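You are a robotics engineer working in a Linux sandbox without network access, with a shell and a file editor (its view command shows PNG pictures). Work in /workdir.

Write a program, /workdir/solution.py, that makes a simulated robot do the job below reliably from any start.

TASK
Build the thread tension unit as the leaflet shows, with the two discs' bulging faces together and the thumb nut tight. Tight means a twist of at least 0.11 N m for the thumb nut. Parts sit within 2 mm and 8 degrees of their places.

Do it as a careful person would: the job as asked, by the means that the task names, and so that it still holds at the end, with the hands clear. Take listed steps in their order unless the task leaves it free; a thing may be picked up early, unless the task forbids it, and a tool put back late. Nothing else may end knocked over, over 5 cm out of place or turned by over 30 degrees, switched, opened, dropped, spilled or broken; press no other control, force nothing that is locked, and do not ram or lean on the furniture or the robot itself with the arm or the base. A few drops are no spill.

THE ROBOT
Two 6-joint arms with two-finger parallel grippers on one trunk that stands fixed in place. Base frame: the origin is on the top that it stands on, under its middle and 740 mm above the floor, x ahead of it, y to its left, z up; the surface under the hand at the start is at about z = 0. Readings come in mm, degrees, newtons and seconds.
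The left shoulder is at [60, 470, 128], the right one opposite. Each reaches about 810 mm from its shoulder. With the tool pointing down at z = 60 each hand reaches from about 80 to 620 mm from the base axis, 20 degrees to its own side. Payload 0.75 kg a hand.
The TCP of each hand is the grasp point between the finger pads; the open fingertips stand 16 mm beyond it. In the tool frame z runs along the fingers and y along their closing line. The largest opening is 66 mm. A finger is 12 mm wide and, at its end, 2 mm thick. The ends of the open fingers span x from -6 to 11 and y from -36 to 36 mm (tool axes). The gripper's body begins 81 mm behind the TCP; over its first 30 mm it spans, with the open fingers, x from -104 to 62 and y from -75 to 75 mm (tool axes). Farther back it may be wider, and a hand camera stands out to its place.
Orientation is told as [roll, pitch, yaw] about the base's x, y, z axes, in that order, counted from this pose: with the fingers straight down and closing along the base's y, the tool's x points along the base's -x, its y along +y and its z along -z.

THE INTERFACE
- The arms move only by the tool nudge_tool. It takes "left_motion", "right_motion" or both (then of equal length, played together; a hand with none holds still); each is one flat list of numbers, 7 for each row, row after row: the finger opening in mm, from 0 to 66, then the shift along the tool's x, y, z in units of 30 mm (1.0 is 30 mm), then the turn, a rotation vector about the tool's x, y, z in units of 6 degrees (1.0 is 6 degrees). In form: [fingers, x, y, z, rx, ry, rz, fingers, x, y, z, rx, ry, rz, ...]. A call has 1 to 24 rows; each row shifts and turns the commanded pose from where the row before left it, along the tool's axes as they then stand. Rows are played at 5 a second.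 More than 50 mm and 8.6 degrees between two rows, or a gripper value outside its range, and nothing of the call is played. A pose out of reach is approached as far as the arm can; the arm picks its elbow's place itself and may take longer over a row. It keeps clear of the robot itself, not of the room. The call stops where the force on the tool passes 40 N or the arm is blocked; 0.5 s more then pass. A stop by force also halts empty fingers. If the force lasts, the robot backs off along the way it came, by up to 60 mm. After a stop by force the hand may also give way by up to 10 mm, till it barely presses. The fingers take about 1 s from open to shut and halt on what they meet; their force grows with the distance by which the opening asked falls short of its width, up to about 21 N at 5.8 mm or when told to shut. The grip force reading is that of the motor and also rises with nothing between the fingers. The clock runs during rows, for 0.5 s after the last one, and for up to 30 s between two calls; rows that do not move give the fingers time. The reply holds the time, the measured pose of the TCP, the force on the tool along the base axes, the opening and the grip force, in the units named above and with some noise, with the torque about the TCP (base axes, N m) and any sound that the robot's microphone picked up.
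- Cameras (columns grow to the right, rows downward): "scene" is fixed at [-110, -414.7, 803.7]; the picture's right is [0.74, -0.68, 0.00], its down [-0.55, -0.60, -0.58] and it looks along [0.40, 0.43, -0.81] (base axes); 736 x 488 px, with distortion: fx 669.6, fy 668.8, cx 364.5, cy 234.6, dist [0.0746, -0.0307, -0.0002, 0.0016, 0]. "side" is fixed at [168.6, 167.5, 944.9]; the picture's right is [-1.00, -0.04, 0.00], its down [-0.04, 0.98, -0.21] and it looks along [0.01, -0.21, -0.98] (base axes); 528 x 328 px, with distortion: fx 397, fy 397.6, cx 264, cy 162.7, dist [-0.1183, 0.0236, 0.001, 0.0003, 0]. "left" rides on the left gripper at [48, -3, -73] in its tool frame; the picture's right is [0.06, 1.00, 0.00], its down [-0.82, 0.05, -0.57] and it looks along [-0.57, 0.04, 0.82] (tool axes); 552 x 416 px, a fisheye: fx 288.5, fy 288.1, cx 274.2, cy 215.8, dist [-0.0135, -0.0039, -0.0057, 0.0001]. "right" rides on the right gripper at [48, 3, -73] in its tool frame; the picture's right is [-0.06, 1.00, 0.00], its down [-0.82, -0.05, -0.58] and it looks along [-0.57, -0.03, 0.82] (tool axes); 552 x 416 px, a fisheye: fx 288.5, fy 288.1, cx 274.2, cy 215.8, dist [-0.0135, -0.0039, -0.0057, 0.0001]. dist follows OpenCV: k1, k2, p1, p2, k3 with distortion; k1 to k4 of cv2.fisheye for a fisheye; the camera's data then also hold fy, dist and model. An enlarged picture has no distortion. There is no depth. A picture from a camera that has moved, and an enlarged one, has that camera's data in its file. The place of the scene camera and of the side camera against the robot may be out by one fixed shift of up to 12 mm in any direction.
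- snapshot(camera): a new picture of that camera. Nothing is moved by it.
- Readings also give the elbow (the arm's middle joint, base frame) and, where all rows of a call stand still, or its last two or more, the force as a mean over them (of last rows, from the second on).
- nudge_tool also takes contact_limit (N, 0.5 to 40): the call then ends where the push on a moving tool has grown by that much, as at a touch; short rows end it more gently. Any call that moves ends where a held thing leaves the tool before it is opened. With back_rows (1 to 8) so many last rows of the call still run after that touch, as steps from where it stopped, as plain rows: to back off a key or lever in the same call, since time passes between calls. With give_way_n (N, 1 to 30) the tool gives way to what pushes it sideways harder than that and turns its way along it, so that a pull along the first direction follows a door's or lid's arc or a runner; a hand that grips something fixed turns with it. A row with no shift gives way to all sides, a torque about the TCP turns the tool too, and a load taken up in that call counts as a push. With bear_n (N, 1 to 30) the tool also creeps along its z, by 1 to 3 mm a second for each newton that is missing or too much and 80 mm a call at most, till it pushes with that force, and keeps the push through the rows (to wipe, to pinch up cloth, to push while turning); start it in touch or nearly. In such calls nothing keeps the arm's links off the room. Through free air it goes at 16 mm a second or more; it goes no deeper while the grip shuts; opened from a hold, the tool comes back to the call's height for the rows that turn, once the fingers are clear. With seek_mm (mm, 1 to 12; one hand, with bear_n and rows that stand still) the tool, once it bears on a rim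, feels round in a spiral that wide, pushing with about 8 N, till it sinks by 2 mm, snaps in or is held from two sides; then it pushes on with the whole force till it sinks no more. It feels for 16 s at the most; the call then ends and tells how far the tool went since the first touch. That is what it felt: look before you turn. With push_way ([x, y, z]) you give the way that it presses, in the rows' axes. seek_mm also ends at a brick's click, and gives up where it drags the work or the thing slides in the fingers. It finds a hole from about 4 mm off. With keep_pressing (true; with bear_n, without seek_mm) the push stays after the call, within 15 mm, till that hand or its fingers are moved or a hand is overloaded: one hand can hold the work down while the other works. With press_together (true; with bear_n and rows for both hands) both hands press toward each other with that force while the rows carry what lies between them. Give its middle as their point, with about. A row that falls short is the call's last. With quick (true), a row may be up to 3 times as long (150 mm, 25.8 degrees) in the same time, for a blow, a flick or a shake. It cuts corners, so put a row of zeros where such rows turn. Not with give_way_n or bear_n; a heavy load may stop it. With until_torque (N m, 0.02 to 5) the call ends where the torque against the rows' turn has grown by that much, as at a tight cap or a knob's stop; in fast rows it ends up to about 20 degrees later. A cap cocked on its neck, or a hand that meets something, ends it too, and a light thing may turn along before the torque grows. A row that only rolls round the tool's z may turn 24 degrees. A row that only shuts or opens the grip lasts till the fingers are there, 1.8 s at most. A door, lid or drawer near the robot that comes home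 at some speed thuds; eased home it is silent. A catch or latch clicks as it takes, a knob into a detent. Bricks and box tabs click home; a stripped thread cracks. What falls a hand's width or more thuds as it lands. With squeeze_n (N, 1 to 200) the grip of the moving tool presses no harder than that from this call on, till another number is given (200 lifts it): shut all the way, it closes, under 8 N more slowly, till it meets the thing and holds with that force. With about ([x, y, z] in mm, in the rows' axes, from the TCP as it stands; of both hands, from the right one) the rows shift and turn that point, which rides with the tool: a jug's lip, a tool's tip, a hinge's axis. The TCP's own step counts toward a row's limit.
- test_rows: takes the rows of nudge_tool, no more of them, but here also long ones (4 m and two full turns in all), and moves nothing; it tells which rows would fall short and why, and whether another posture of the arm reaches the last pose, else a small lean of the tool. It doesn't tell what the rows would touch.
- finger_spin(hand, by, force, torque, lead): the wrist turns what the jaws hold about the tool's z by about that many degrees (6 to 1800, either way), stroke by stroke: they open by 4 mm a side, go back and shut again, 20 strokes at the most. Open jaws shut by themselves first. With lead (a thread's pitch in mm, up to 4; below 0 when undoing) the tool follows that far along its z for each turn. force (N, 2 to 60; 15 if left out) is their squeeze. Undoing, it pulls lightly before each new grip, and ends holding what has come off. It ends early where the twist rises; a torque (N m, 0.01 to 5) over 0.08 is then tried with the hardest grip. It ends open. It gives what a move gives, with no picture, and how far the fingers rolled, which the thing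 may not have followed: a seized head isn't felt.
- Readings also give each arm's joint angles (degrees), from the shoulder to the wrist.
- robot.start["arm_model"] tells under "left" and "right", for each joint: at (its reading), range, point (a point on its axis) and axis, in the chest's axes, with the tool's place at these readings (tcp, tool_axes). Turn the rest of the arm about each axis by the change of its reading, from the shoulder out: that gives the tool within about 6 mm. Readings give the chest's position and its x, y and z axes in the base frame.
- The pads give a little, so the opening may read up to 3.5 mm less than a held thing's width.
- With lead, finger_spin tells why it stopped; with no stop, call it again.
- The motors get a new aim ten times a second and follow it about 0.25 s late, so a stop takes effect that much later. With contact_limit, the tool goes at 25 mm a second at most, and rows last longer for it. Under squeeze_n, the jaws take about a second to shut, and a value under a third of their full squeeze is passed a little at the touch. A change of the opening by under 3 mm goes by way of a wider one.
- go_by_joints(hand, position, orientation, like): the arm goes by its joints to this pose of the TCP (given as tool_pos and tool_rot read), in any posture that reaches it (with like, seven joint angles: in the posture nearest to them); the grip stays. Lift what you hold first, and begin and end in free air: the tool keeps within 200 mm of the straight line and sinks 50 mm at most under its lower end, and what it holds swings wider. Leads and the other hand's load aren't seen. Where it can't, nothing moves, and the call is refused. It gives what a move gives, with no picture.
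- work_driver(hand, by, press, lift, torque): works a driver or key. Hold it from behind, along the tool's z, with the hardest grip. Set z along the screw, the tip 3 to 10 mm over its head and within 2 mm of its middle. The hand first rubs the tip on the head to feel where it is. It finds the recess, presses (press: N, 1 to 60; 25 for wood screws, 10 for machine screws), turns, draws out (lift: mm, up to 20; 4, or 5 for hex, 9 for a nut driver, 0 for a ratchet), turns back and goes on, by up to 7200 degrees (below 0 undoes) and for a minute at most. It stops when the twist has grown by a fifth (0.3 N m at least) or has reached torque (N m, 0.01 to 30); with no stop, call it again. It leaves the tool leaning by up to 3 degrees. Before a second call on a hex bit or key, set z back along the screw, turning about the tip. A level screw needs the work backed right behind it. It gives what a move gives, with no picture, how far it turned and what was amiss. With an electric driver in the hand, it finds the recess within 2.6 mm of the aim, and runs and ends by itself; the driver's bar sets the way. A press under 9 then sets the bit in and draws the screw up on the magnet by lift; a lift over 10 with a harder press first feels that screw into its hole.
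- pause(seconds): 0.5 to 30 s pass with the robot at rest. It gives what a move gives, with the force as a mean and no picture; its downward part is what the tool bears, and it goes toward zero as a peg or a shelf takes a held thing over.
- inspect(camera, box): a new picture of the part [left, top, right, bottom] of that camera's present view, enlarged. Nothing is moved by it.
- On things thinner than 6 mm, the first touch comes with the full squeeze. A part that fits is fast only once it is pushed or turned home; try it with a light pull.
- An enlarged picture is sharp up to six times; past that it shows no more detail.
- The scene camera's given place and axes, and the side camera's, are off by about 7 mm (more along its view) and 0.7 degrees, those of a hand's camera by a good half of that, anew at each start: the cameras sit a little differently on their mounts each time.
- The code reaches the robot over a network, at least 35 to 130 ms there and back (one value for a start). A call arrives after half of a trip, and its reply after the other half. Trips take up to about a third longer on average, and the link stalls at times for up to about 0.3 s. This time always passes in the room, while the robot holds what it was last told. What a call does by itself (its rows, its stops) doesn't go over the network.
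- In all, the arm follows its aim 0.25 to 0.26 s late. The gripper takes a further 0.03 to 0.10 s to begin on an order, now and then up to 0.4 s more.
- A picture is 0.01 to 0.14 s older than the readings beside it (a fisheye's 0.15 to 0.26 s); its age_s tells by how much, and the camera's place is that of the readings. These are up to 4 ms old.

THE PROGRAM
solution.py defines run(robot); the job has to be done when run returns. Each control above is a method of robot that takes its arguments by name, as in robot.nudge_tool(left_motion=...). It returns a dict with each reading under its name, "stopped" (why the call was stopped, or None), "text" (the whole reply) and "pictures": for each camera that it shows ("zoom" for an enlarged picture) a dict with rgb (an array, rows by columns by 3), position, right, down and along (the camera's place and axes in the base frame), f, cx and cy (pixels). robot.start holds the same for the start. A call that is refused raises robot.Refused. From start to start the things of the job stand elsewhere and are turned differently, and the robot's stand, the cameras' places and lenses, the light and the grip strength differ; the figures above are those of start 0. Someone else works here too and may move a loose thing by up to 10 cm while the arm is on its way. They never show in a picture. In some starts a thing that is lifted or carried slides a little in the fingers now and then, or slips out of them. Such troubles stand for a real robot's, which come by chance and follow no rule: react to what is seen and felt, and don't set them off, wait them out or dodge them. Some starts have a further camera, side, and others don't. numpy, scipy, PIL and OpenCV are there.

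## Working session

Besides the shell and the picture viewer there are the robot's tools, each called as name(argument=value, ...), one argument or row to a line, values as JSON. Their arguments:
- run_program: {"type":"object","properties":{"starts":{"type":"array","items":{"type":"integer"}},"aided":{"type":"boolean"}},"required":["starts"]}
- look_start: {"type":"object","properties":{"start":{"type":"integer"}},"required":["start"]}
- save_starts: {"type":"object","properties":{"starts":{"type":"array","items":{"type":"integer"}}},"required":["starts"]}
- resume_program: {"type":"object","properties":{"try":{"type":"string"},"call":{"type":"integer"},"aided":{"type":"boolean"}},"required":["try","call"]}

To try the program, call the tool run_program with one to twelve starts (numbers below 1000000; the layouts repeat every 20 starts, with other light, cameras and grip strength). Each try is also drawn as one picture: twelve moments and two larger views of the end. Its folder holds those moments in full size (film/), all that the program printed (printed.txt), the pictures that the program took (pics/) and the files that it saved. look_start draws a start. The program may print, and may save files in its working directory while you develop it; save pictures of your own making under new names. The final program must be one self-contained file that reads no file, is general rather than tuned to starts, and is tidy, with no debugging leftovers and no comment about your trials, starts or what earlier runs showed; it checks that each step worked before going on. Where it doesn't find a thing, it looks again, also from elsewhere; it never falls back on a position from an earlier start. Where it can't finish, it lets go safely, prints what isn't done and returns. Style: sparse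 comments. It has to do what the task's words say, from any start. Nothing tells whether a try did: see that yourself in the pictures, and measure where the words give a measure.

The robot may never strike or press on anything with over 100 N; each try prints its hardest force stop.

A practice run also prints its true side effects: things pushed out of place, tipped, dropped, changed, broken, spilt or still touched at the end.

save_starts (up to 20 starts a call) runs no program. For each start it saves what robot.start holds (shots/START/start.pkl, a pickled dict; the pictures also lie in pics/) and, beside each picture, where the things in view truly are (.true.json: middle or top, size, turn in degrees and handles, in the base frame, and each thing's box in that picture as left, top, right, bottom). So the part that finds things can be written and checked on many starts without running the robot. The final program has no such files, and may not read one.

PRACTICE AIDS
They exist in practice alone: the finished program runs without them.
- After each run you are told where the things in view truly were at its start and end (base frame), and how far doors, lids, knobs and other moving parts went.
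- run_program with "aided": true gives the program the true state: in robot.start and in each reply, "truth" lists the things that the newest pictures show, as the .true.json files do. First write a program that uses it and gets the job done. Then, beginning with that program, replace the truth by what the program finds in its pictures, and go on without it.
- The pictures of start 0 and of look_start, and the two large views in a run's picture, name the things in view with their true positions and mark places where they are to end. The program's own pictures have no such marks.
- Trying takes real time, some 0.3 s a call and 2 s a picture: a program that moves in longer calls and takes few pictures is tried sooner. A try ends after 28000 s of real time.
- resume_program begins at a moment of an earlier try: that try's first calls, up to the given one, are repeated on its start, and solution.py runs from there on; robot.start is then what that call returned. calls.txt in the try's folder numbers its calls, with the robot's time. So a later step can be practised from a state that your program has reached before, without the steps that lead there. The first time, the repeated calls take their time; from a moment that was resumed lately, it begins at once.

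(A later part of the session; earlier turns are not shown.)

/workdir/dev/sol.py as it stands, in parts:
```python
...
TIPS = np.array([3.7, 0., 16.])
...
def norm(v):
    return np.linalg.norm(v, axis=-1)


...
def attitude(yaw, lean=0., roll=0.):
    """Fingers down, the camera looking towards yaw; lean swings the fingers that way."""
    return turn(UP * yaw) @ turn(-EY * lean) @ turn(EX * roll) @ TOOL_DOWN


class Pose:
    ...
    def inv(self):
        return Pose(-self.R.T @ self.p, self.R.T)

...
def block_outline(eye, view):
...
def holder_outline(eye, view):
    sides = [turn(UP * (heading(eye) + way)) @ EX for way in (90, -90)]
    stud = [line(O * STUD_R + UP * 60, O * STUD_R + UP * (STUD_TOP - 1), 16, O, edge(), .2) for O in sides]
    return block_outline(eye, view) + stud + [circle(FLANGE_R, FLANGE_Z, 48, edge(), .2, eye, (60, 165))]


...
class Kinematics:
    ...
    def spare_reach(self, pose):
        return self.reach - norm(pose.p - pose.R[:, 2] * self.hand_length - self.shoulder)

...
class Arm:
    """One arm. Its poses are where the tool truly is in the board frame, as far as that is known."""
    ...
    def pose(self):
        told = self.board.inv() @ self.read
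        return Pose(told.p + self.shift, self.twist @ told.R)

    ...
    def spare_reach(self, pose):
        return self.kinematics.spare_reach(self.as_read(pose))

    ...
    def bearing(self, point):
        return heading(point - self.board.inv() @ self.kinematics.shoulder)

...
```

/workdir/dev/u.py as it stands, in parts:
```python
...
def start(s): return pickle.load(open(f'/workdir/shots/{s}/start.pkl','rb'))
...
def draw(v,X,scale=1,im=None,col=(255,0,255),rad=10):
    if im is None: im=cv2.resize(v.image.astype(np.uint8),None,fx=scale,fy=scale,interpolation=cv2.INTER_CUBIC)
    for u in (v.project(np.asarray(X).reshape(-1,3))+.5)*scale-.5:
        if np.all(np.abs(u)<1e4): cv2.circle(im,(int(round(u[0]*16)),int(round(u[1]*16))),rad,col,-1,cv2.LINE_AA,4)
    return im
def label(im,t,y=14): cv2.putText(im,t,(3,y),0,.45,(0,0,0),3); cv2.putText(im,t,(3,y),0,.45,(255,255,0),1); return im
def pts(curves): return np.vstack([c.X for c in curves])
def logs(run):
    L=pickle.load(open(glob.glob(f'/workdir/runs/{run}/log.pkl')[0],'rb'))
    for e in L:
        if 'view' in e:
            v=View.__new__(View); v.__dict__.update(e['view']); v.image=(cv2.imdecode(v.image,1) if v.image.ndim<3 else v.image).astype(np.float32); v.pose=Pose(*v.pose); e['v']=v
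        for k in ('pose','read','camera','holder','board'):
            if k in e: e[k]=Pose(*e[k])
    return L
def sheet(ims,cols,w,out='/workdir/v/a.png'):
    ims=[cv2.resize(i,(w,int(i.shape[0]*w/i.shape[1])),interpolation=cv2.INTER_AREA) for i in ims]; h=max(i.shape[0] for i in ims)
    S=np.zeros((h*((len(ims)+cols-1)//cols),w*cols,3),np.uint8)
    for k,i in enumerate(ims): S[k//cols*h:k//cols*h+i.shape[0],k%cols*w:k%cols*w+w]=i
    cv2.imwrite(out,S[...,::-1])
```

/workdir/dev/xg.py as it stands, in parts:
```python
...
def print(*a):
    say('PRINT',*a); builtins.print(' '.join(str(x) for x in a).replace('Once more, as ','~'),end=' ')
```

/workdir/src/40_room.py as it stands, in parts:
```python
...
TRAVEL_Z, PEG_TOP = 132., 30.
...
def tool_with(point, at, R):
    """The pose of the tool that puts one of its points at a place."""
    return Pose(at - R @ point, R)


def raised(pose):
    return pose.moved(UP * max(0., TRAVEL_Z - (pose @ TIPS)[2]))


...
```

run_program(
  starts=[21,23,25,28,32,34],
  aided=true,
)

```text
start 21: the program ran to its end; ended at 954 s after 783 calls; force stops 0; side effects: none; picture: runs/041_start21/film.png
truly, at the start (base frame, mm): tension disc middle [270.0, -125.0, 21.0], turned -90.0 degrees; tension disc middle [260.0, 195.0, 21.0], turned -90.0 degrees; spring cup middle [325.0, -50.0, 21.0], turned -90.0 degrees; beehive spring middle [404.0, 120.0, 20.0], turned 88.0 degrees; stop washer middle [370.0, -135.0, 20.0], turned -90.0 degrees; numbered dial middle [316.0, 190.0, 18.0], turned -23.0 degrees; thumb nut middle [469.0, -133.0, 18.0], turned 126.0 degrees; tension stud holder middle [320.0, 70.0, 51.0], turned -90.0 degrees; tension unit job board middle [345.0, 70.0, 13.0], turned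 -90.0 degrees; tension unit leaflet middle [617.0, 100.0, 133.0], turned -91.0 degrees
truly, at the end (base frame, mm): tension disc middle [320.0, 70.0, 47.0], turned -84.0 degrees; tension disc middle [320.0, 70.0, 50.0], turned -115.0 degrees; spring cup middle [320.0, 71.0, 56.0], turned -87.0 degrees; numbered dial middle [320.0, 70.0, 73.0], turned 112.0 degrees; thumb nut middle [438.0, -171.0, 20.0], turned -23.0 degrees; white mailer left inner wall middle [183.0, -666.0, 2.0], turned to 0.0 degrees (shut 90.0, open 0.0); white mailer left back ear middle [262.0, -731.0, 2.0], turned to 0.0 degrees (shut 90.0, open 0.0); white mailer left wall top middle [183.0, -695.0, 2.0], turned to 0.0 degrees (shut 90.0, open 0.0); white mailer left lid wing middle [343.0, -744.0, 2.0], turned to 0.0 degrees (shut 90.0, open 0.0); white mailer left outer wall middle [183.0, -725.0, 2.0], turned to -0.0 degrees (shut 90.0, open 0.0); white mailer left front ear middle [104.0, -732.0, 2.0], turned to -0.0 degrees (shut 90.0, open 0.0); white mailer lid middle [342.0, -835.0, 2.0], turned to -0.0 degrees (shut 90.0, open 0.0); white mailer back wall middle [263.0, -835.0, 2.0], turned to -0.0 degrees (shut 90.0, open 0.0); white mailer tuck flap middle [417.0, -835.0, 2.0], turned to -0.0 degrees (shut 90.0, open 0.0)
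truly, parts that move: white mailer left inner wall turns from 90 (shut) to 0 (open) degrees: 0 at the start, 0 to 0 on the way, 0 at the end; white mailer left wall top turns from 90 (shut) to 0 (open) degrees: 0 at the start, 0 to 0 on the way, 0 at the end; white mailer left back ear turns from 90 (shut) to 0 (open) degrees: 0 at the start, 0 to 0 on the way, 0 at the end; white mailer left lid wing turns from 90 (shut) to 0 (open) degrees: 0 at the start, 0 to 0 on the way, 0 at the end; white mailer left outer wall turns from 90 (shut) to 0 (open) degrees: -0 at the start, -0 to -0 on the way, -0 at the end; white mailer lid turns from 90 (shut) to 0 (open) degrees: -0 at the start, -0 to -0 on the way, -0 at the end; white mailer back wall turns from 90 (shut) to 0 (open) degrees: -0 at the start, -0 to -0 on the way, -0 at the end; white mailer tuck flap turns from 90 (shut) to 0 (open) degrees: -0 at the start, -0 to -0 on the way, -0 at the end
~T2 [90]. ~the spring is not where it was seen. ~T1 [90]. ~the dial is not where it was seen. ~the dial is not where it was seen. ~T1 [90]. ~the thumb nut is not where it was seen. ~the thumb nut is not where it was seen. ~the thumb nut is not where it was seen. ~the thumb nut is not where it was seen. ~the thumb nut is not where it was seen. ~the thumb nut is not where it was seen. Stopped, as the thumb nut is not where it was seen. Not done: fitting the thumb nut. left 1 pics 521 t 954 real 1675

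start 23: the program ran to its end; ended at 864 s after 574 calls; force stops 0; side effects: none; picture: runs/041_start23/film.png
truly, at the start (base frame, mm): tension disc middle [220.0, -225.0, 21.0], turned -90.0 degrees; tension disc middle [210.0, 95.0, 21.0], turned -90.0 degrees; spring cup middle [275.0, -150.0, 21.0], turned -90.0 degrees; beehive spring middle [164.0, -23.0, 20.0], turned 127.0 degrees; stop washer middle [320.0, -235.0, 20.0], turned -90.0 degrees; numbered dial middle [355.0, -58.0, 18.0], turned -131.0 degrees; thumb nut middle [361.0, -141.0, 18.0], turned -52.0 degrees
truly, at the end (base frame, mm): tension disc middle [270.0, -30.0, 48.0], turned -84.0 degrees; tension disc middle [270.0, -29.0, 50.0], turned -84.0 degrees; spring cup middle [269.0, -29.0, 56.0], turned 44.0 degrees; beehive spring middle [269.0, -29.0, 63.0], turned 98.0 degrees; stop washer middle [269.0, -29.0, 73.0], turned -74.0 degrees; numbered dial middle [270.0, -30.0, 73.0], turned -144.0 degrees; thumb nut middle [270.0, -30.0, 86.0], turned 45.0 degrees; white mailer left inner wall middle [133.0, -766.0, 2.0], turned to 0.0 degrees (shut 90.0, open 0.0); white mailer left lid wing middle [293.0, -844.0, 2.0], turned to 0.0 degrees (shut 90.0, open 0.0)
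truly, parts that move: white mailer left inner wall turns from 90 (shut) to 0 (open) degrees: 0 at the start, 0 to 0 on the way, 0 at the end; white mailer left lid wing turns from 90 (shut) to 0 (open) degrees: 0 at the start, 0 to 0 on the way, 0 at the end
~T1 [90]. ~the dial is not where it was seen. ~T1 [90]. ~the thumb nut is not where it was seen. ~the right arm was stopped (it fell short). The unit is built, and the thumb nut took a twist of 0.160 N m. left 0 pics 291 t 864 real 1420

start 25: the program ran to its end; ended at 1294 s after 977 calls; force stops 1, the hardest at 40 N; side effects: none; picture: runs/041_start25/film.png
truly, at the start (base frame, mm): tension disc middle [220.0, -175.0, 21.0], turned -90.0 degrees; tension disc middle [210.0, 145.0, 21.0], turned -90.0 degrees; spring cup middle [275.0, -100.0, 21.0], turned -90.0 degrees; beehive spring middle [368.0, 8.0, 20.0], turned -154.0 degrees; stop washer middle [320.0, -185.0, 20.0], turned -90.0 degrees; numbered dial middle [403.0, 111.0, 18.0], turned 1.0 degrees; thumb nut middle [221.0, 216.0, 18.0], turned -156.0 degrees; tension stud holder middle [270.0, 20.0, 51.0], turned -90.0 degrees; tension unit job board middle [295.0, 20.0, 13.0], turned -90.0 degrees; tension unit leaflet middle [571.0, 18.0, 133.0], turned -90.0 degrees
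truly, at the end (base frame, mm): tension disc middle [270.0, 20.0, 47.0], turned -80.0 degrees; tension disc middle [270.0, 20.0, 50.0], turned -98.0 degrees; spring cup middle [271.0, 20.0, 56.0], turned -125.0 degrees; beehive spring middle [270.0, 20.0, 63.0], turned -176.0 degrees; stop washer middle [270.0, 20.0, 73.0], turned -68.0 degrees; numbered dial middle [346.0, 258.0, 18.0], turned -126.0 degrees; thumb nut middle [221.0, 216.0, 18.0], turned -156.0 degrees; white mailer left inner wall middle [133.0, -716.0, 2.0], turned to 0.0 degrees (shut 90.0, open 0.0); white mailer left lid wing middle [293.0, -794.0, 2.0], turned to 0.0 degrees (shut 90.0, open 0.0); white mailer left back ear middle [212.0, -782.0, 2.0], turned to 0.0 degrees (shut 90.0, open 0.0); white mailer left wall top middle [133.0, -745.0, 2.0], turned to 0.0 degrees (shut 90.0, open 0.0); white mailer left outer wall middle [133.0, -775.0, 2.0], turned to -0.0 degrees (shut 90.0, open 0.0)
truly, parts that move: white mailer left inner wall turns from 90 (shut) to 0 (open) degrees: 0 at the start, 0 to 0 on the way, 0 at the end; white mailer left lid wing turns from 90 (shut) to 0 (open) degrees: 0 at the start, 0 to 0 on the way, 0 at the end; white mailer left back ear turns from 90 (shut) to 0 (open) degrees: 0 at the start, 0 to 0 on the way, 0 at the end; white mailer left outer wall turns from 90 (shut) to 0 (open) degrees: -0 at the start, -0 to -0 on the way, -0 at the end; white mailer left wall top turns from 90 (shut) to 0 (open) degrees: 0 at the start, 0 to 0 on the way, 0 at the end
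~T2 [180]. ~the spring cup is not where it was seen. ~the right arm was stopped (the force on the tool passed its limit at 40 N (the readings are from after the stop)). ~the dial is not in the fingers. ~the dial is not where it was seen. ~the dial is not where it was seen. ~the dial is not in the fingers. ~the dial could not be taken up. ~the dial is not where it was seen. ~the dial is not where it was seen. Stopped, as the dial is not where it was seen. Not done: fitting the dial, fitting the thumb nut. left 2 pics 614 t 1294 real 2306

start 28: the program ran to its end; ended at 704 s after 547 calls; force stops 1, the hardest at 42 N; side effects: none; picture: runs/041_start28/film.png
truly, at the start (base frame, mm): tension disc middle [220.0, -175.0, 21.0], turned -90.0 degrees; tension disc middle [210.0, 145.0, 21.0], turned -90.0 degrees; spring cup middle [275.0, -100.0, 21.0], turned -90.0 degrees; beehive spring middle [404.0, 21.0, 20.0], turned -32.0 degrees; stop washer middle [320.0, -185.0, 20.0], turned -90.0 degrees; numbered dial middle [220.0, 221.0, 18.0], turned -103.0 degrees; thumb nut middle [146.0, 150.0, 18.0], turned -128.0 degrees; tension stud holder middle [270.0, 20.0, 51.0], turned -90.0 degrees; tension unit job board middle [295.0, 20.0, 13.0], turned -90.0 degrees; tension unit leaflet middle [562.0, 38.0, 133.0], turned -90.0 degrees
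truly, at the end (base frame, mm): tension disc middle [270.0, 20.0, 47.0], turned -80.0 degrees; tension disc middle [270.0, 20.0, 50.0], turned -96.0 degrees; spring cup middle [271.0, 20.0, 56.0], turned 86.0 degrees; numbered dial middle [270.0, 20.0, 73.0], turned -123.0 degrees; thumb nut middle [190.0, 65.0, 20.0], turned 47.0 degrees; white mailer left inner wall middle [133.0, -716.0, 2.0], turned to 0.0 degrees (shut 90.0, open 0.0); white mailer left lid wing middle [293.0, -794.0, 2.0], turned to 0.0 degrees (shut 90.0, open 0.0); white mailer left back ear middle [212.0, -781.0, 2.0], turned to 0.0 degrees (shut 90.0, open 0.0); white mailer left wall top middle [133.0, -745.0, 2.0], turned to 0.0 degrees (shut 90.0, open 0.0); white mailer left outer wall middle [133.0, -775.0, 2.0], turned to -0.0 degrees (shut 90.0, open 0.0)
truly, parts that move: white mailer left inner wall turns from 90 (shut) to 0 (open) degrees: 0 at the start, 0 to 0 on the way, 0 at the end; white mailer left lid wing turns from 90 (shut) to 0 (open) degrees: 0 at the start, 0 to 0 on the way, 0 at the end; white mailer left back ear turns from 90 (shut) to 0 (open) degrees: 0 at the start, 0 to 0 on the way, 0 at the end; white mailer left wall top turns from 90 (shut) to 0 (open) degrees: 0 at the start, 0 to 0 on the way, 0 at the end; white mailer left outer wall turns from 90 (shut) to 0 (open) degrees: -0 at the start, -0 to -0 on the way, -0 at the end
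~T2 [180]. ~the left arm was stopped (the force on the tool passed its limit at 42 N (the readings are from after the stop)). ~T1 [90]. ~the thumb nut is not where it was seen. ~the thumb nut is not where it was seen. ~the thumb nut is not where it was seen. ~the thumb nut is not where it was seen. ~the thumb nut is not where it was seen. ~the thumb nut is not where it was seen. Stopped, as the thumb nut is not where it was seen. Not done: fitting the thumb nut. left 1 pics 337 t 704 real 1186

start 32: the program ran to its end; ended at 831 s after 557 calls; force stops 1, the hardest at 40 N; side effects: none; picture: runs/041_start32/film.png
truly, at the start (base frame, mm): tension disc middle [170.0, -125.0, 21.0], turned -90.0 degrees; tension disc middle [160.0, 195.0, 21.0], turned -90.0 degrees; spring cup middle [225.0, -50.0, 21.0], turned -90.0 degrees; beehive spring middle [59.0, 144.0, 9.0], turned -68.0 degrees; stop washer middle [270.0, -135.0, 20.0], turned -90.0 degrees; numbered dial middle [368.0, -17.0, 18.0], turned 4.0 degrees; thumb nut middle [292.0, -181.0, 18.0], turned 25.0 degrees; tension stud holder middle [220.0, 70.0, 51.0], turned -90.0 degrees; tension unit job board middle [245.0, 70.0, 13.0], turned -90.0 degrees; tension unit leaflet middle [517.0, 76.0, 133.0], turned -88.0 degrees
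truly, at the end (base frame, mm): tension disc middle [220.0, 70.0, 47.0], turned -95.0 degrees; tension disc middle [220.0, 70.0, 50.0], turned -84.0 degrees; spring cup middle [221.0, 70.0, 56.0], turned 7.0 degrees; beehive spring middle [220.0, 69.0, 63.0], turned -138.0 degrees; stop washer middle [220.0, 70.0, 73.0], turned -106.0 degrees; numbered dial middle [220.0, 71.0, 73.0], turned 71.0 degrees; thumb nut middle [291.0, -169.0, 20.0], turned -7.0 degrees; white mailer left lid wing middle [243.0, -744.0, 2.0], turned to 0.0 degrees (shut 90.0, open 0.0); white mailer left back ear middle [162.0, -732.0, 2.0], turned to 0.0 degrees (shut 90.0, open 0.0); white mailer left inner wall middle [83.0, -666.0, 2.0], turned to 0.0 degrees (shut 90.0, open 0.0); white mailer left wall top middle [83.0, -695.0, 2.0], turned to 0.0 degrees (shut 90.0, open 0.0); white mailer tuck flap middle [317.0, -835.0, 2.0], turned to -0.0 degrees (shut 90.0, open 0.0); white mailer left outer wall middle [83.0, -725.0, 2.0], turned to -0.0 degrees (shut 90.0, open 0.0); white mailer lid middle [242.0, -835.0, 2.0], turned to -0.0 degrees (shut 90.0, open 0.0)
truly, parts that move: white mailer left lid wing turns from 90 (shut) to 0 (open) degrees: 0 at the start, 0 to 0 on the way, 0 at the end; white mailer left back ear turns from 90 (shut) to 0 (open) degrees: 0 at the start, 0 to 0 on the way, 0 at the end; white mailer left inner wall turns from 90 (shut) to 0 (open) degrees: 0 at the start, 0 to 0 on the way, 0 at the end; white mailer tuck flap turns from 90 (shut) to 0 (open) degrees: -0 at the start, -0 to -0 on the way, -0 at the end; white mailer lid turns from 90 (shut) to 0 (open) degrees: -0 at the start, -0 to -0 on the way, -0 at the end; white mailer left outer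 wall turns from 90 (shut) to 0 (open) degrees: -0 at the start, -0 to -0 on the way, -0 at the end; white mailer left wall top turns from 90 (shut) to 0 (open) degrees: 0 at the start, 0 to 0 on the way, 0 at the end
~T2 [0]. ~the dial is not in the fingers. ~the right arm was stopped (the force on the tool passed its limit at 40 N (the readings are from after the stop)). ~T2 [180]. ~the thumb nut is not where it was seen. ~the thumb nut is not where it was seen. ~the thumb nut is not where it was seen. ~the thumb nut is not where it was seen. ~the thumb nut is not where it was seen. ~the thumb nut is not where it was seen. Stopped, as the thumb nut is not where it was seen. Not done: fitting the thumb nut. left 1 pics 304 t 831 real 1318

start 34: the program ran to its end; ended at 128 s after 82 calls; force stops 0; side effects: tension disc is still touched; tension disc does not stay where it was left; picture: runs/041_start34/film.png
truly, at the start (base frame, mm): tension disc middle [270.0, -125.0, 21.0], turned -90.0 degrees; tension disc middle [260.0, 195.0, 21.0], turned -90.0 degrees; spring cup middle [325.0, -50.0, 21.0], turned -90.0 degrees; beehive spring middle [229.0, 71.0, 20.0], turned 169.0 degrees; stop washer middle [370.0, -135.0, 20.0], turned -90.0 degrees; numbered dial middle [200.0, 144.0, 18.0], turned 140.0 degrees; thumb nut middle [426.0, -70.0, 18.0], turned 64.0 degrees; tension stud holder middle [320.0, 70.0, 51.0], turned -90.0 degrees; tension unit job board middle [345.0, 70.0, 13.0], turned -90.0 degrees; tension unit leaflet middle [609.0, 134.0, 133.0], turned -90.0 degrees
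truly, at the end (base frame, mm): tension disc middle [314.0, 59.0, 103.0], turned -82.0 degrees; tension disc middle [260.0, 195.0, 21.0], turned -90.0 degrees; spring cup middle [325.0, -50.0, 21.0], turned -90.0 degrees; beehive spring middle [229.0, 71.0, 20.0], turned 169.0 degrees; stop washer middle [370.0, -135.0, 20.0], turned -90.0 degrees; numbered dial middle [200.0, 144.0, 18.0], turned 140.0 degrees; thumb nut middle [426.0, -70.0, 18.0], turned 64.0 degrees; tension stud holder middle [320.0, 70.0, 51.0], turned -90.0 degrees; tension unit job board middle [345.0, 70.0, 13.0], turned -90.0 degrees; tension unit leaflet middle [609.0, 134.0, 133.0], turned -90.0 degrees
truly, parts that move: white mailer left inner wall turns from 90 (shut) to 0 (open) degrees: 0 at the start, 0 to 0 on the way, 0 at the end; white mailer left wall top turns from 90 (shut) to 0 (open) degrees: 0 at the start, 0 to 0 on the way, 0 at the end; white mailer left back ear turns from 90 (shut) to 0 (open) degrees: 0 at the start, 0 to 0 on the way, 0 at the end; white mailer left lid wing turns from 90 (shut) to 0 (open) degrees: 0 at the start, 0 to 0 on the way, 0 at the end; white mailer left outer wall turns from 90 (shut) to 0 (open) degrees: -0 at the start, -0 to -0 on the way, -0 at the end; white mailer lid turns from 90 (shut) to 0 (open) degrees: -0 at the start, -0 to -0 on the way, -0 at the end; white mailer back wall turns from 90 (shut) to 0 (open) degrees: -0 at the start, -0 to -0 on the way, -0 at the end; white mailer tuck flap turns from 90 (shut) to 0 (open) degrees: -0 at the start, -0 to -0 on the way, -0 at the end
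~the lower disc did not go over the stud. ~the holder is not where it was seen. ~the right arm was stopped (it fell short). ~the right arm was stopped (it fell short). ~the holder is not where it was seen. ~the holder is not where it was seen. ~the holder is not where it was seen. Stopped, as the holder is not where it was seen. Stopped, as there is no free place for the lower disc. Not done: fitting the lower disc, fitting the upper disc, fitting the spring cup, fitting the spring, fitting the stop washer, fitting the dial, fitting the thumb nut. left 7 pics 37 t 128 real 218
```

```bash
cd /workdir; cut -c1-210 runs/041_start34/trace.txt | head -90
```

```text
== lower disc t 0 call 0 at [0. 0. 0.]
  > survey call 0 t 0
   found [1.29 0.25] {'lower disc': ([-49.0, -195.0, 19.0], 0.94), 'dial': ([-118.0, 75.0, 11.0], 1.0), 'thumb nut': ([108.0, -139.0, 11.0], 0.99), 'spring cup': ([5.0, -121.0, 16.0], 0.92), 'upper disc': ([-57
   plan right roll 2 lean 26 True room 42
  > hover call 15 t 6
  > calibrate call 15 t 6
    tips [ 2.8  -1.94 13.82] 0.78
    sight 0.49 n137 shift [7.24 8.33 0.89] [-0.17 -3.    0.39] sd [1.29 9.62 0.53 0.46 0.29 0.42]
    sight 0.54 n138 shift [ 4.13 20.89  0.99] [-0.54 -3.31 -0.8 ] sd [0.61 0.73 0.62 0.1  0.18 0.13]
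    land [2.6  1.07 3.96]
    sight 0.50 n140 shift [ 1.95 22.08  1.66] [-0.18 -2.21  1.83] sd [0.36 1.78 0.45 0.08 0.14 0.14]
  > recognise call 25 t 25
    fit#16 recognise 0.74 at [ -50.94 -194.95   19.63] d [-0.44  0.59  0.63] tilt 0.5
   settled tilt 0 yaw 0 true [([270.0, -125.0, 21.0], -90.0, 0), ([260.0, 195.0, 21.0], -90.0, 180)]
  > grasp call 25 t 25
    land [ 0.27 -0.07 -0.75]
    slide miss [-1.51 -1.29  0.  ] op 26.6
  > thread call 28 t 32
  > align call 28 t 32
    land [-3.04  1.85 -1.  ]
    sight 0.61 n123 shift [ 0.87 22.03  1.43] [-0.23 -2.56  0.46] sd [0.34 0.43 0.41 0.1  0.13 0.14]
    fit#18 align 0.87 at [ -3.88   1.53 102.33] d [ 0.17 -0.46  0.45] tilt 0.3
    held [-2.15  0.   -3.57] axis [-0.43  0.  ] true ([317.0, 72.0, 102.0], -85.0, 0) holder [([320.0, 70.0, 51.0], -90.0, 0)] off [-3.83  1.63 12.25]
    holder True [1.88 1.74] 0.1 z 2.64 [-0.22 -2.56  0.46]
    land [-0.06 -1.57 -1.45]
    land [ 1.56  0.52 -0.25]
    land [ 0.05 -0.67 -0.45]
    fit#19 align 0.83 at [ 0.07 -0.68 92.32] d [ 0.01  0.02 -0.02] tilt 0.2
    held [-2.16  0.   -3.55] axis [-0.43  0.  ] true ([321.0, 71.0, 92.0], -85.0, 0) holder [([320.0, 70.0, 51.0], -90.0, 0)] off [ 0.07 -0.69  2.33]
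    holder True [1.35 1.1 ] -0.0 z 2.05 [-0.23 -2.57  0.46]
    dip 7.7 tips [ 0.28 -0.24 86.8 ]
    fit#20 thread 0.83 at [ 0.75  0.72 90.52] d [ 0.29  0.57 -0.41] tilt 0.5
    held [-2.5   0.   -3.01] axis [-0.43  0.  ] true ([321.0, 72.0, 91.0], -85.0, 2) holder [([320.0, 70.0, 51.0], -90.0, 0)] off [0.7  0.63 0.59]
    dip 6.6 tips [ 0.23  0.02 84.59]
    fit#21 thread 0.38 at [-2.3  -1.46 88.37] d [-2.96 -2.37  0.  ] tilt 0.7
    fit#21 thread 0.49 at [ 2.6   4.19 89.7 ] d [ 1.02 -0.02 -0.34] tilt 32.0
    held [-6.54 -0.31 -2.54] axis [-0.84 -0.  ] true ([321.0, 72.0, 90.0], -84.0, 16) holder [([320.0, 70.0, 51.0], -90.0, 0)] off [ 2.63  4.24 -0.34]
PRINT Once more, as the lower disc did not go over the stud.
  > recover call 39 t 46
    slide miss [ 0.    0.1  -5.51] op 26.6
  > survey call 40 t 49
   found [1.44 0.51] {'lower disc': ([-49.0, -195.0, 19.0], 0.94), 'dial': ([-118.0, 75.0, 11.0], 1.0), 'thumb nut': ([108.0, -139.0, 11.0], 0.99), 'spring cup': ([5.0, -121.0, 16.0], 0.92), 'upper disc': ([-57
== lower disc t 53.4 call 43 at [0. 0. 0.]
  > thread call 43 t 53
  > align call 43 t 53
    land [ 0.63 -2.04 -0.21]
    sight 0.75 n123 shift [-4.85 25.61  2.98] [0.54 0.   2.77] sd [0.56 0.95 0.62 0.13 0.17 0.27]
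    fit#24 align 0.32 at [  1.16   5.35 103.2 ] d [ 0.14  3.43 -2.08] tilt 1.9
    fit#24 align 0.69 at [ -1.08  -1.46 102.85] d [-0.19 -0.47  0.01] tilt 16.6
    held [-1.49  0.15 -6.03] axis [-0.65 -0.02] true ([317.0, 68.0, 104.0], -83.0, 16) holder [([320.0, 70.0, 51.0], -90.0, 0)] off [-2.42 -4.04 12.93]
    holder False [1.44 0.51] 0.1 z 2.98 [0.54 0.   2.77]
PRINT Once more, as the holder is not where it was seen.
  > recover call 47 t 62
  > survey call 47 t 62
PRINT Once more, as the right arm was stopped (it fell short).
  > recover call 48 t 64
  > survey call 48 t 64
PRINT Once more, as the right arm was stopped (it fell short).
  > recover call 49 t 64
  > survey call 49 t 64
   found [1.37 0.46] {'lower disc': ([-49.0, -195.0, 19.0], 0.94), 'dial': ([-118.0, 75.0, 11.0], 1.0), 'thumb nut': ([108.0, -139.0, 11.0], 0.99), 'spring cup': ([5.0, -121.0, 16.0], 0.92), 'upper disc': ([-57
== lower disc t 68.9 call 52 at [0. 0. 0.]
  > thread call 52 t 69
  > align call 52 t 69
    land [ 5.63  0.12 11.74]
    sight 0.55 n94 shift [-2.78 23.32  3.33] [ 0.12 -2.07  1.24] sd [0.45 0.59 0.58 0.13 0.18 0.19]
    fit#27 align 0.42 at [  6.95   3.17 115.84] d [ 1.53  2.54 -0.22] tilt 1.8
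    fit#27 align 0.61 at [  9.35   8.86 114.57] d [ 1.62  2.05 -0.81] tilt 32.2
    held [-7.15  0.5   1.05] axis [-0.96 -0.09] true ([327.0, 73.0, 116.0], -86.0, 1) holder [([320.0, 70.0, 51.0], -90.0, 0)] off [ 8.75  7.64 24.62]
    holder False [1.37 0.46] 0.1 z 3.33 [ 0.12 -2.07  1.24]
PRINT Once more, as the holder is not where it was seen.
  > recover call 56 t 76
    slide miss [-1.52 -2.39 -4.19] op 26.6
  > survey call 57 t 78
   found [1.43 0.48] {'lower disc': ([-49.0, -195.0, 19.0], 0.94), 'dial': ([-118.0, 75.0, 11.0], 1.0), 'thumb nut': ([108.0, -139.0, 11.0], 0.99), 'spring cup': ([5.0, -121.0, 16.0], 0.92), 'upper disc': ([-57
== lower disc t 82.8 call 60 at [0. 0. 0.]
  > thread call 60 t 83
  > align call 60 t 83
    land [ 1.31 -3.25 -3.6 ]
    sight 0.88 n134 shift [-11.69  26.16  -2.73] [-0.45  0.29  3.46] sd [0.8  1.22 0.41 0.09 0.12 0.26]
    fit#30 align 0.60 at [ 2.86  0.78 93.72] d [ 1.61  3.33 -3.26] tilt 2.1
    held [-6.52  1.02  7.97] axis [-0.96 -0.09] true ([317.0, 61.0, 95.0], -82.0, 32) holder [([320.0, 70.0, 51.0], -90.0, 0)] off [3.75 2.05 4.29]
    holder False [1.43 0.48] 0.1 z -2.73 [-0.45  0.29  3.46]
PRINT Once more, as the holder is not where it was seen.
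  > recover call 64 t 92
    slide miss [-0.5  -0.4  -2.25] op 26.6
  > survey call 65 t 94
   found [1.47 0.49] {'lower disc': ([-49.0, -195.0, 19.0], 0.94), 'dial': ([-118.0, 75.0, 11.0], 1.0), 'thumb nut': ([108.0, -139.0, 11.0], 0.99), 'spring cup': ([5.0, -121.0, 16.0], 0.92), 'upper disc': ([-57
== lower disc t 100.9 call 69 at [0. 0. 0.]
  > thread call 69 t 101
```

```bash
cd /workdir && cat > dev/t51.py <<'E'
import glob,re,collections
rows=[]
for f in sorted(glob.glob('/workdir/runs/0[234]*/trace.txt')):
    run=f.split('/')[-2]
    if run[:3] not in ('024','025','037','038','039','041'): continue
    L=open(f).read().split('\n'); part=lean=None; dips=[]
    for l in L:
        if l.startswith('== '): part=l[3:].split(' t ')[0]
        m=re.match(r'   plan (\w+) roll (\S+) lean (\S+)',l)
        if m: lean=abs(int(m[3]))
        if l.startswith('    dip') and part!='thumb nut': dips.append(None)
        m=re.search(r'off \[(.*)\]',l)
        if m and dips and dips[-1] is None: dips[-1]=[round(float(x),1) for x in m[1].split()]
        if dips and (l.startswith('PRINT') or 'slide miss' in l):
            rows.append((run,part,lean,dips,'ok' if 'slide' in l else l[20:60])); dips=[]
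c=collections.Counter((r[2],len(r[3]),r[4]=='ok') for r in rows); print(sorted(c.items()))
for r in rows:
    if r[4]!='ok' or (len(r[3])>1 and r[3][0][2]>-1): print(*r)
E
python3 dev/t51.py
```

```text
[((0, 1, False), 2), ((0, 1, True), 181), ((0, 2, True), 10), ((10, 1, True), 60), ((10, 2, True), 4), ((12, 1, True), 3), ((18, 1, True), 38), ((18, 2, True), 20), ((22, 1, True), 1), ((26, 1, True), 2), ((26, 2, False), 1), ((26, 3, True), 1)]
025_start53 spring 0 [[-0.3, 2.8, -9.2]] the spring did not go over the stud.
025_start59 lower disc 18 [[0.0, -1.6, -0.7], [-0.0, -0.7, -8.0]] ok
037_start111 lower disc 26 [[-0.0, -0.3, 0.8], [0.7, 1.2, -1.3], [-0.1, -0.6, -15.7]] ok
037_start125 dial 0 [[1.2, 2.7, -7.7]] the dial did not go over the stud.
039_start132 lower disc 18 [[0.4, -1.4, -0.7], [0.4, -1.2, -9.2]] ok
039_start133 lower disc 10 [[0.1, -0.4, -0.9], [0.3, -0.6, -9.5]] ok
039_start147 stop washer 18 [[0.7, 0.2, -0.5], [0.2, -0.2, -13.7]] ok
041_start34 lower disc 26 [[0.7, 0.6, 0.6], [2.6, 4.2, -0.3]] the lower disc did not go over the stud.
```

```bash
cd /workdir && cat > dev/t52.py <<'E'
import glob,re,collections,numpy as np
D=collections.defaultdict(list)
for f in sorted(glob.glob('/workdir/runs/0[234]*/trace.txt')):
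    run=f.split('/')[-2]
    if run[:3] not in ('024','025','037','038','039','041'): continue
    lay=int(run.split('start')[1])%20
    import json
    H=[t for t in json.load(open(f'/workdir/shots/{lay}/pics/000_scene.true.json'))['things'] if 'holder' in t['name']]
    if not H: continue
    H=np.array(H[0]['centre'][:2])
    L=open(f).read().split('\n'); dip=False; last=None; pre=None
    for l in L:
        if l.startswith('== '): part=l[3:].split(' t ')[0]
        m=re.match(r'   plan (\w+) roll (\S+) lean (\S+)',l)
        if m: lean=int(m[3]); a=H-(60,470 if m[1]=='left' else -470); a=a/np.linalg.norm(a); b=np.array([-a[1],a[0]])
        m=re.match(r'    holder True .* z (\S+)',l)
        if l.startswith('    dip') and part!='thumb nut': dip=True
        m=re.search(r'off \[(.*)\]',l)
        if m and dip: last=np.array([float(x) for x in m[1].split()])
        if dip and (l.startswith('PRINT') or 'slide miss' in l):
            if 'slide' in l: D[('disc' if 'disc' in part else part,lean)].append((last[:2]@a,last[:2]@b))
            dip=False
for k in sorted(D):
    x=np.array(D[k]); print(k,len(x),x.mean(0).round(2),x.std(0).round(2))
E
python3 dev/t52.py; grep -n "def block_outline" -A22 src/*.py; grep -n "def holder_outline" -A14 src/*.py
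```

```text
('dial', 0) 34 [-1.1   0.35] [0.39 0.29]
('dial', 10) 6 [-1.3  -0.32] [0.23 0.55]
('dial', 18) 10 [-0.97 -0.39] [0.27 0.53]
('dial', 26) 2 [-1.49  0.14] [0.03 0.05]
('disc', 0) 71 [-0.66  0.15] [0.32 0.46]
('disc', 10) 15 [-0.63 -0.45] [0.41 0.19]
('disc', 18) 21 [-0.3  -0.18] [0.72 0.29]
('disc', 26) 1 [-0.62 -0.16] [0. 0.]
('spring', -22) 1 [-0.32  0.4 ] [0. 0.]
('spring', -12) 3 [-1.23  0.69] [0.26 0.23]
('spring', 0) 38 [-1.44  0.8 ] [0.63 0.74]
('spring', 10) 11 [-1.64  0.1 ] [0.66 1.15]
('spring cup', 0) 32 [-0.78  0.05] [0.29 0.46]
('spring cup', 10) 12 [-0.86  0.09] [0.23 0.55]
('spring cup', 18) 10 [-0.89 -0.33] [0.15 0.31]
('stop washer', 0) 16 [-0.57 -0.33] [0.46 0.4 ]
('stop washer', 10) 20 [-0.56 -0.39] [0.36 0.34]
('stop washer', 18) 17 [-0.4  -0.35] [0.26 0.24]
src/10_views.py:334:def block_outline(eye, view):
src/10_views.py-335-    curves, b = [], BLOCK_BEVEL
src/10_views.py-336-    for k, sign in ((0, 1), (0, -1), (1, 1), (1, -1)):
src/10_views.py-337-        O, T = sign * np.eye(3)[k], np.eye(3)[1 - k]
src/10_views.py-338-        beyond = (eye @ O - BLOCK_HALF[k]) / (eye[2] - MAT_Z)
src/10_views.py-339-        mid = O * (BLOCK_HALF[k] - b) + UP * (BLOCK_Z[0] + b if beyond > 0 else BLOCK_Z[1] - b)
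src/10_views.py-340-        n = unit(np.cross(T, mid - eye))
src/10_views.py-341-        n, half = n * np.sign(n @ O), BLOCK_HALF[1 - k] - 3
src/10_views.py-342-        finder, weight = (block_top_edge, 1.) if beyond < .02 else (edge(leaves_block), .3)
src/10_views.py-343-        count = int(half * (.4 if view.lens else 1))
src/10_views.py-344-        curves.append(line(mid + b * n - T * half, mid + b * n + T * half, count, n, finder, weight))
src/10_views.py-345-    return curves
src/10_views.py-346-
src/10_views.py-347-
src/10_views.py-348-def holder_outline(eye, view):
src/10_views.py-349-    sides = [turn(UP * (heading(eye) + way)) @ EX for way in (90, -90)]
src/10_views.py-350-    stud = [line(O * STUD_R + UP * 60, O * STUD_R + UP * (STUD_TOP - 1), 16, O, edge(), .2) for O in sides]
src/10_views.py-351-    return block_outline(eye, view) + stud + [circle(FLANGE_R, FLANGE_Z, 48, edge(), .2, eye, (60, 165))]
src/10_views.py-352-
src/10_views.py-353-
src/10_views.py-354-def board_outline(holder):
src/10_views.py-355-    def model(eye, view):
src/10_views.py-356-        return mat_outline(eye, view) + [c._replace(X=holder @ c.X, T=c.T @ holder.R.T, O=c.O @ holder.R.T)
src/10_views.py:348:def holder_outline(eye, view):
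src/10_views.py-349-    sides = [turn(UP * (heading(eye) + way)) @ EX for way in (90, -90)]
src/10_views.py-350-    stud = [line(O * STUD_R + UP * 60, O * STUD_R + UP * (STUD_TOP - 1), 16, O, edge(), .2) for O in sides]
src/10_views.py-351-    return block_outline(eye, view) + stud + [circle(FLANGE_R, FLANGE_Z, 48, edge(), .2, eye, (60, 165))]
src/10_views.py-352-
src/10_views.py-353-
src/10_views.py-354-def board_outline(holder):
src/10_views.py-355-    def model(eye, view):
src/10_views.py-356-        return mat_outline(eye, view) + [c._replace(X=holder @ c.X, T=c.T @ holder.R.T, O=c.O @ holder.R.T)
src/10_views.py-357-                                         for c in block_outline(holder.inv() @ eye, view)]
src/10_views.py-358-    return model
src/10_views.py-359-
src/10_views.py-360-
src/10_views.py-361-def finger_outline(opening):
src/10_views.py-362-    """The fingers' ends, from the middle between the tips."""
```

```bash
cd /workdir && python3 - <<'E'
import sys; sys.path.insert(0,'dev')
from u import *
L=logs('041_start34'); ims=[]
for k in (18,19,20,21):
    e=L[k]; v=e['v']; H=e['holder']
    X=np.vstack([H@pts(block_outline(H.inv()@v.pose.p,v)),H@pts(holder_outline(H.inv()@v.pose.p,v))])
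    ims.append(label(draw(v,X,rad=12),str(k)))
sheet(ims,4,400)
E
```

```text
(no output)
```

View /workdir/v/a.png

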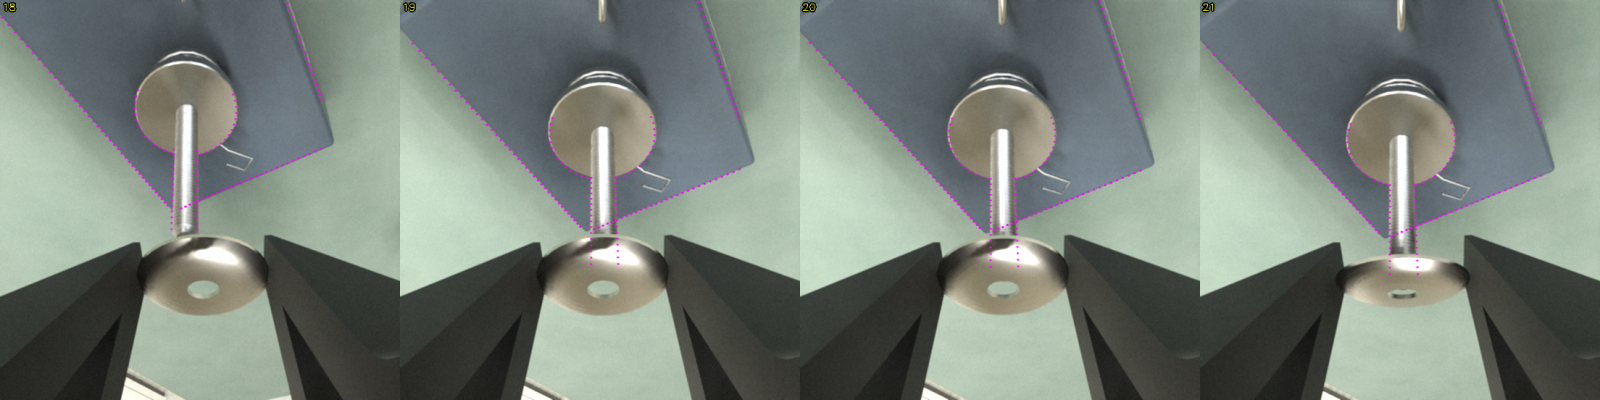

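```bash
cd /workdir/dev && cat > t53.py <<'E'
from u import *
class R: pass
r=R(); r.start=start(14)
for side in ('left','right'):
    A=Arm(r,side)
    for nm,p in (('holder',[320,70,0]),('holder',[320,-30,0]),('disc',[270,-125,19]),('washer',[370,-135,19]),('cup',[325,-50,19])):
        p=np.array(p,float); print(side,nm,p,[round(A.spare_reach(raised(tool_with(TIPS,p,attitude(A.bearing(p),l))))) for l in (0,10,14,18,22,26)])
print(TRAVEL_Z)
E
python3 t53.py; grep -n "def lean_of" -A4 ../src/*.py; grep -n "def route" -A18 ../src/40_room.py
```

```text
left holder [320.  70.   0.] [77, 112, 127, 141, 156, 171]
left holder [320. -30.   0.] [-3, 33, 48, 63, 78, 93]
left disc [ 270. -125.   19.] [-66, -30, -15, 0, 15, 30]
left washer [ 370. -135.   19.] [-112, -76, -61, -46, -31, -16]
left cup [325. -50.  19.] [-21, 14, 29, 44, 59, 74]
right holder [320.  70.   0.] [-36, 0, 15, 30, 45, 60]
right holder [320. -30.   0.] [46, 82, 96, 111, 126, 141]
right disc [ 270. -125.   19.] [143, 177, 191, 206, 220, 235]
right washer [ 370. -135.   19.] [96, 131, 145, 160, 175, 190]
right cup [325. -50.  19.] [60, 95, 109, 124, 139, 154]
132.0
../src/40_room.py:79:def lean_of(pose):
../src/40_room.py-80-    return np.degrees(np.arcsin(-pose.R[2, 0]))
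69:def route(arm, start, end):
70-    """Up, across and to above the end; the wrist turns by way of its middle, not past its stops."""
71-    a, b = raised(start), raised(end)
72-    rolls = [wrapped(heading(-pose.R[:, 0]) - arm.bearing(pose.p)) for pose in (a, b)]
73-    middle = (a.p + b.p) / 2
74-    middle = Pose(middle, attitude(arm.bearing(middle) + np.mean(rolls), (lean_of(a) + lean_of(b)) / 2))
75-    a, middle, b = (arm.within_reach(pose) for pose in (a, middle, b))
76-    return [pose for pose in [a, *between(a, middle), *between(middle, b)][:-1] if arm.reaches(pose)] + [b]
77-
78-
79-def lean_of(pose):
80-    return np.degrees(np.arcsin(-pose.R[2, 0]))
```

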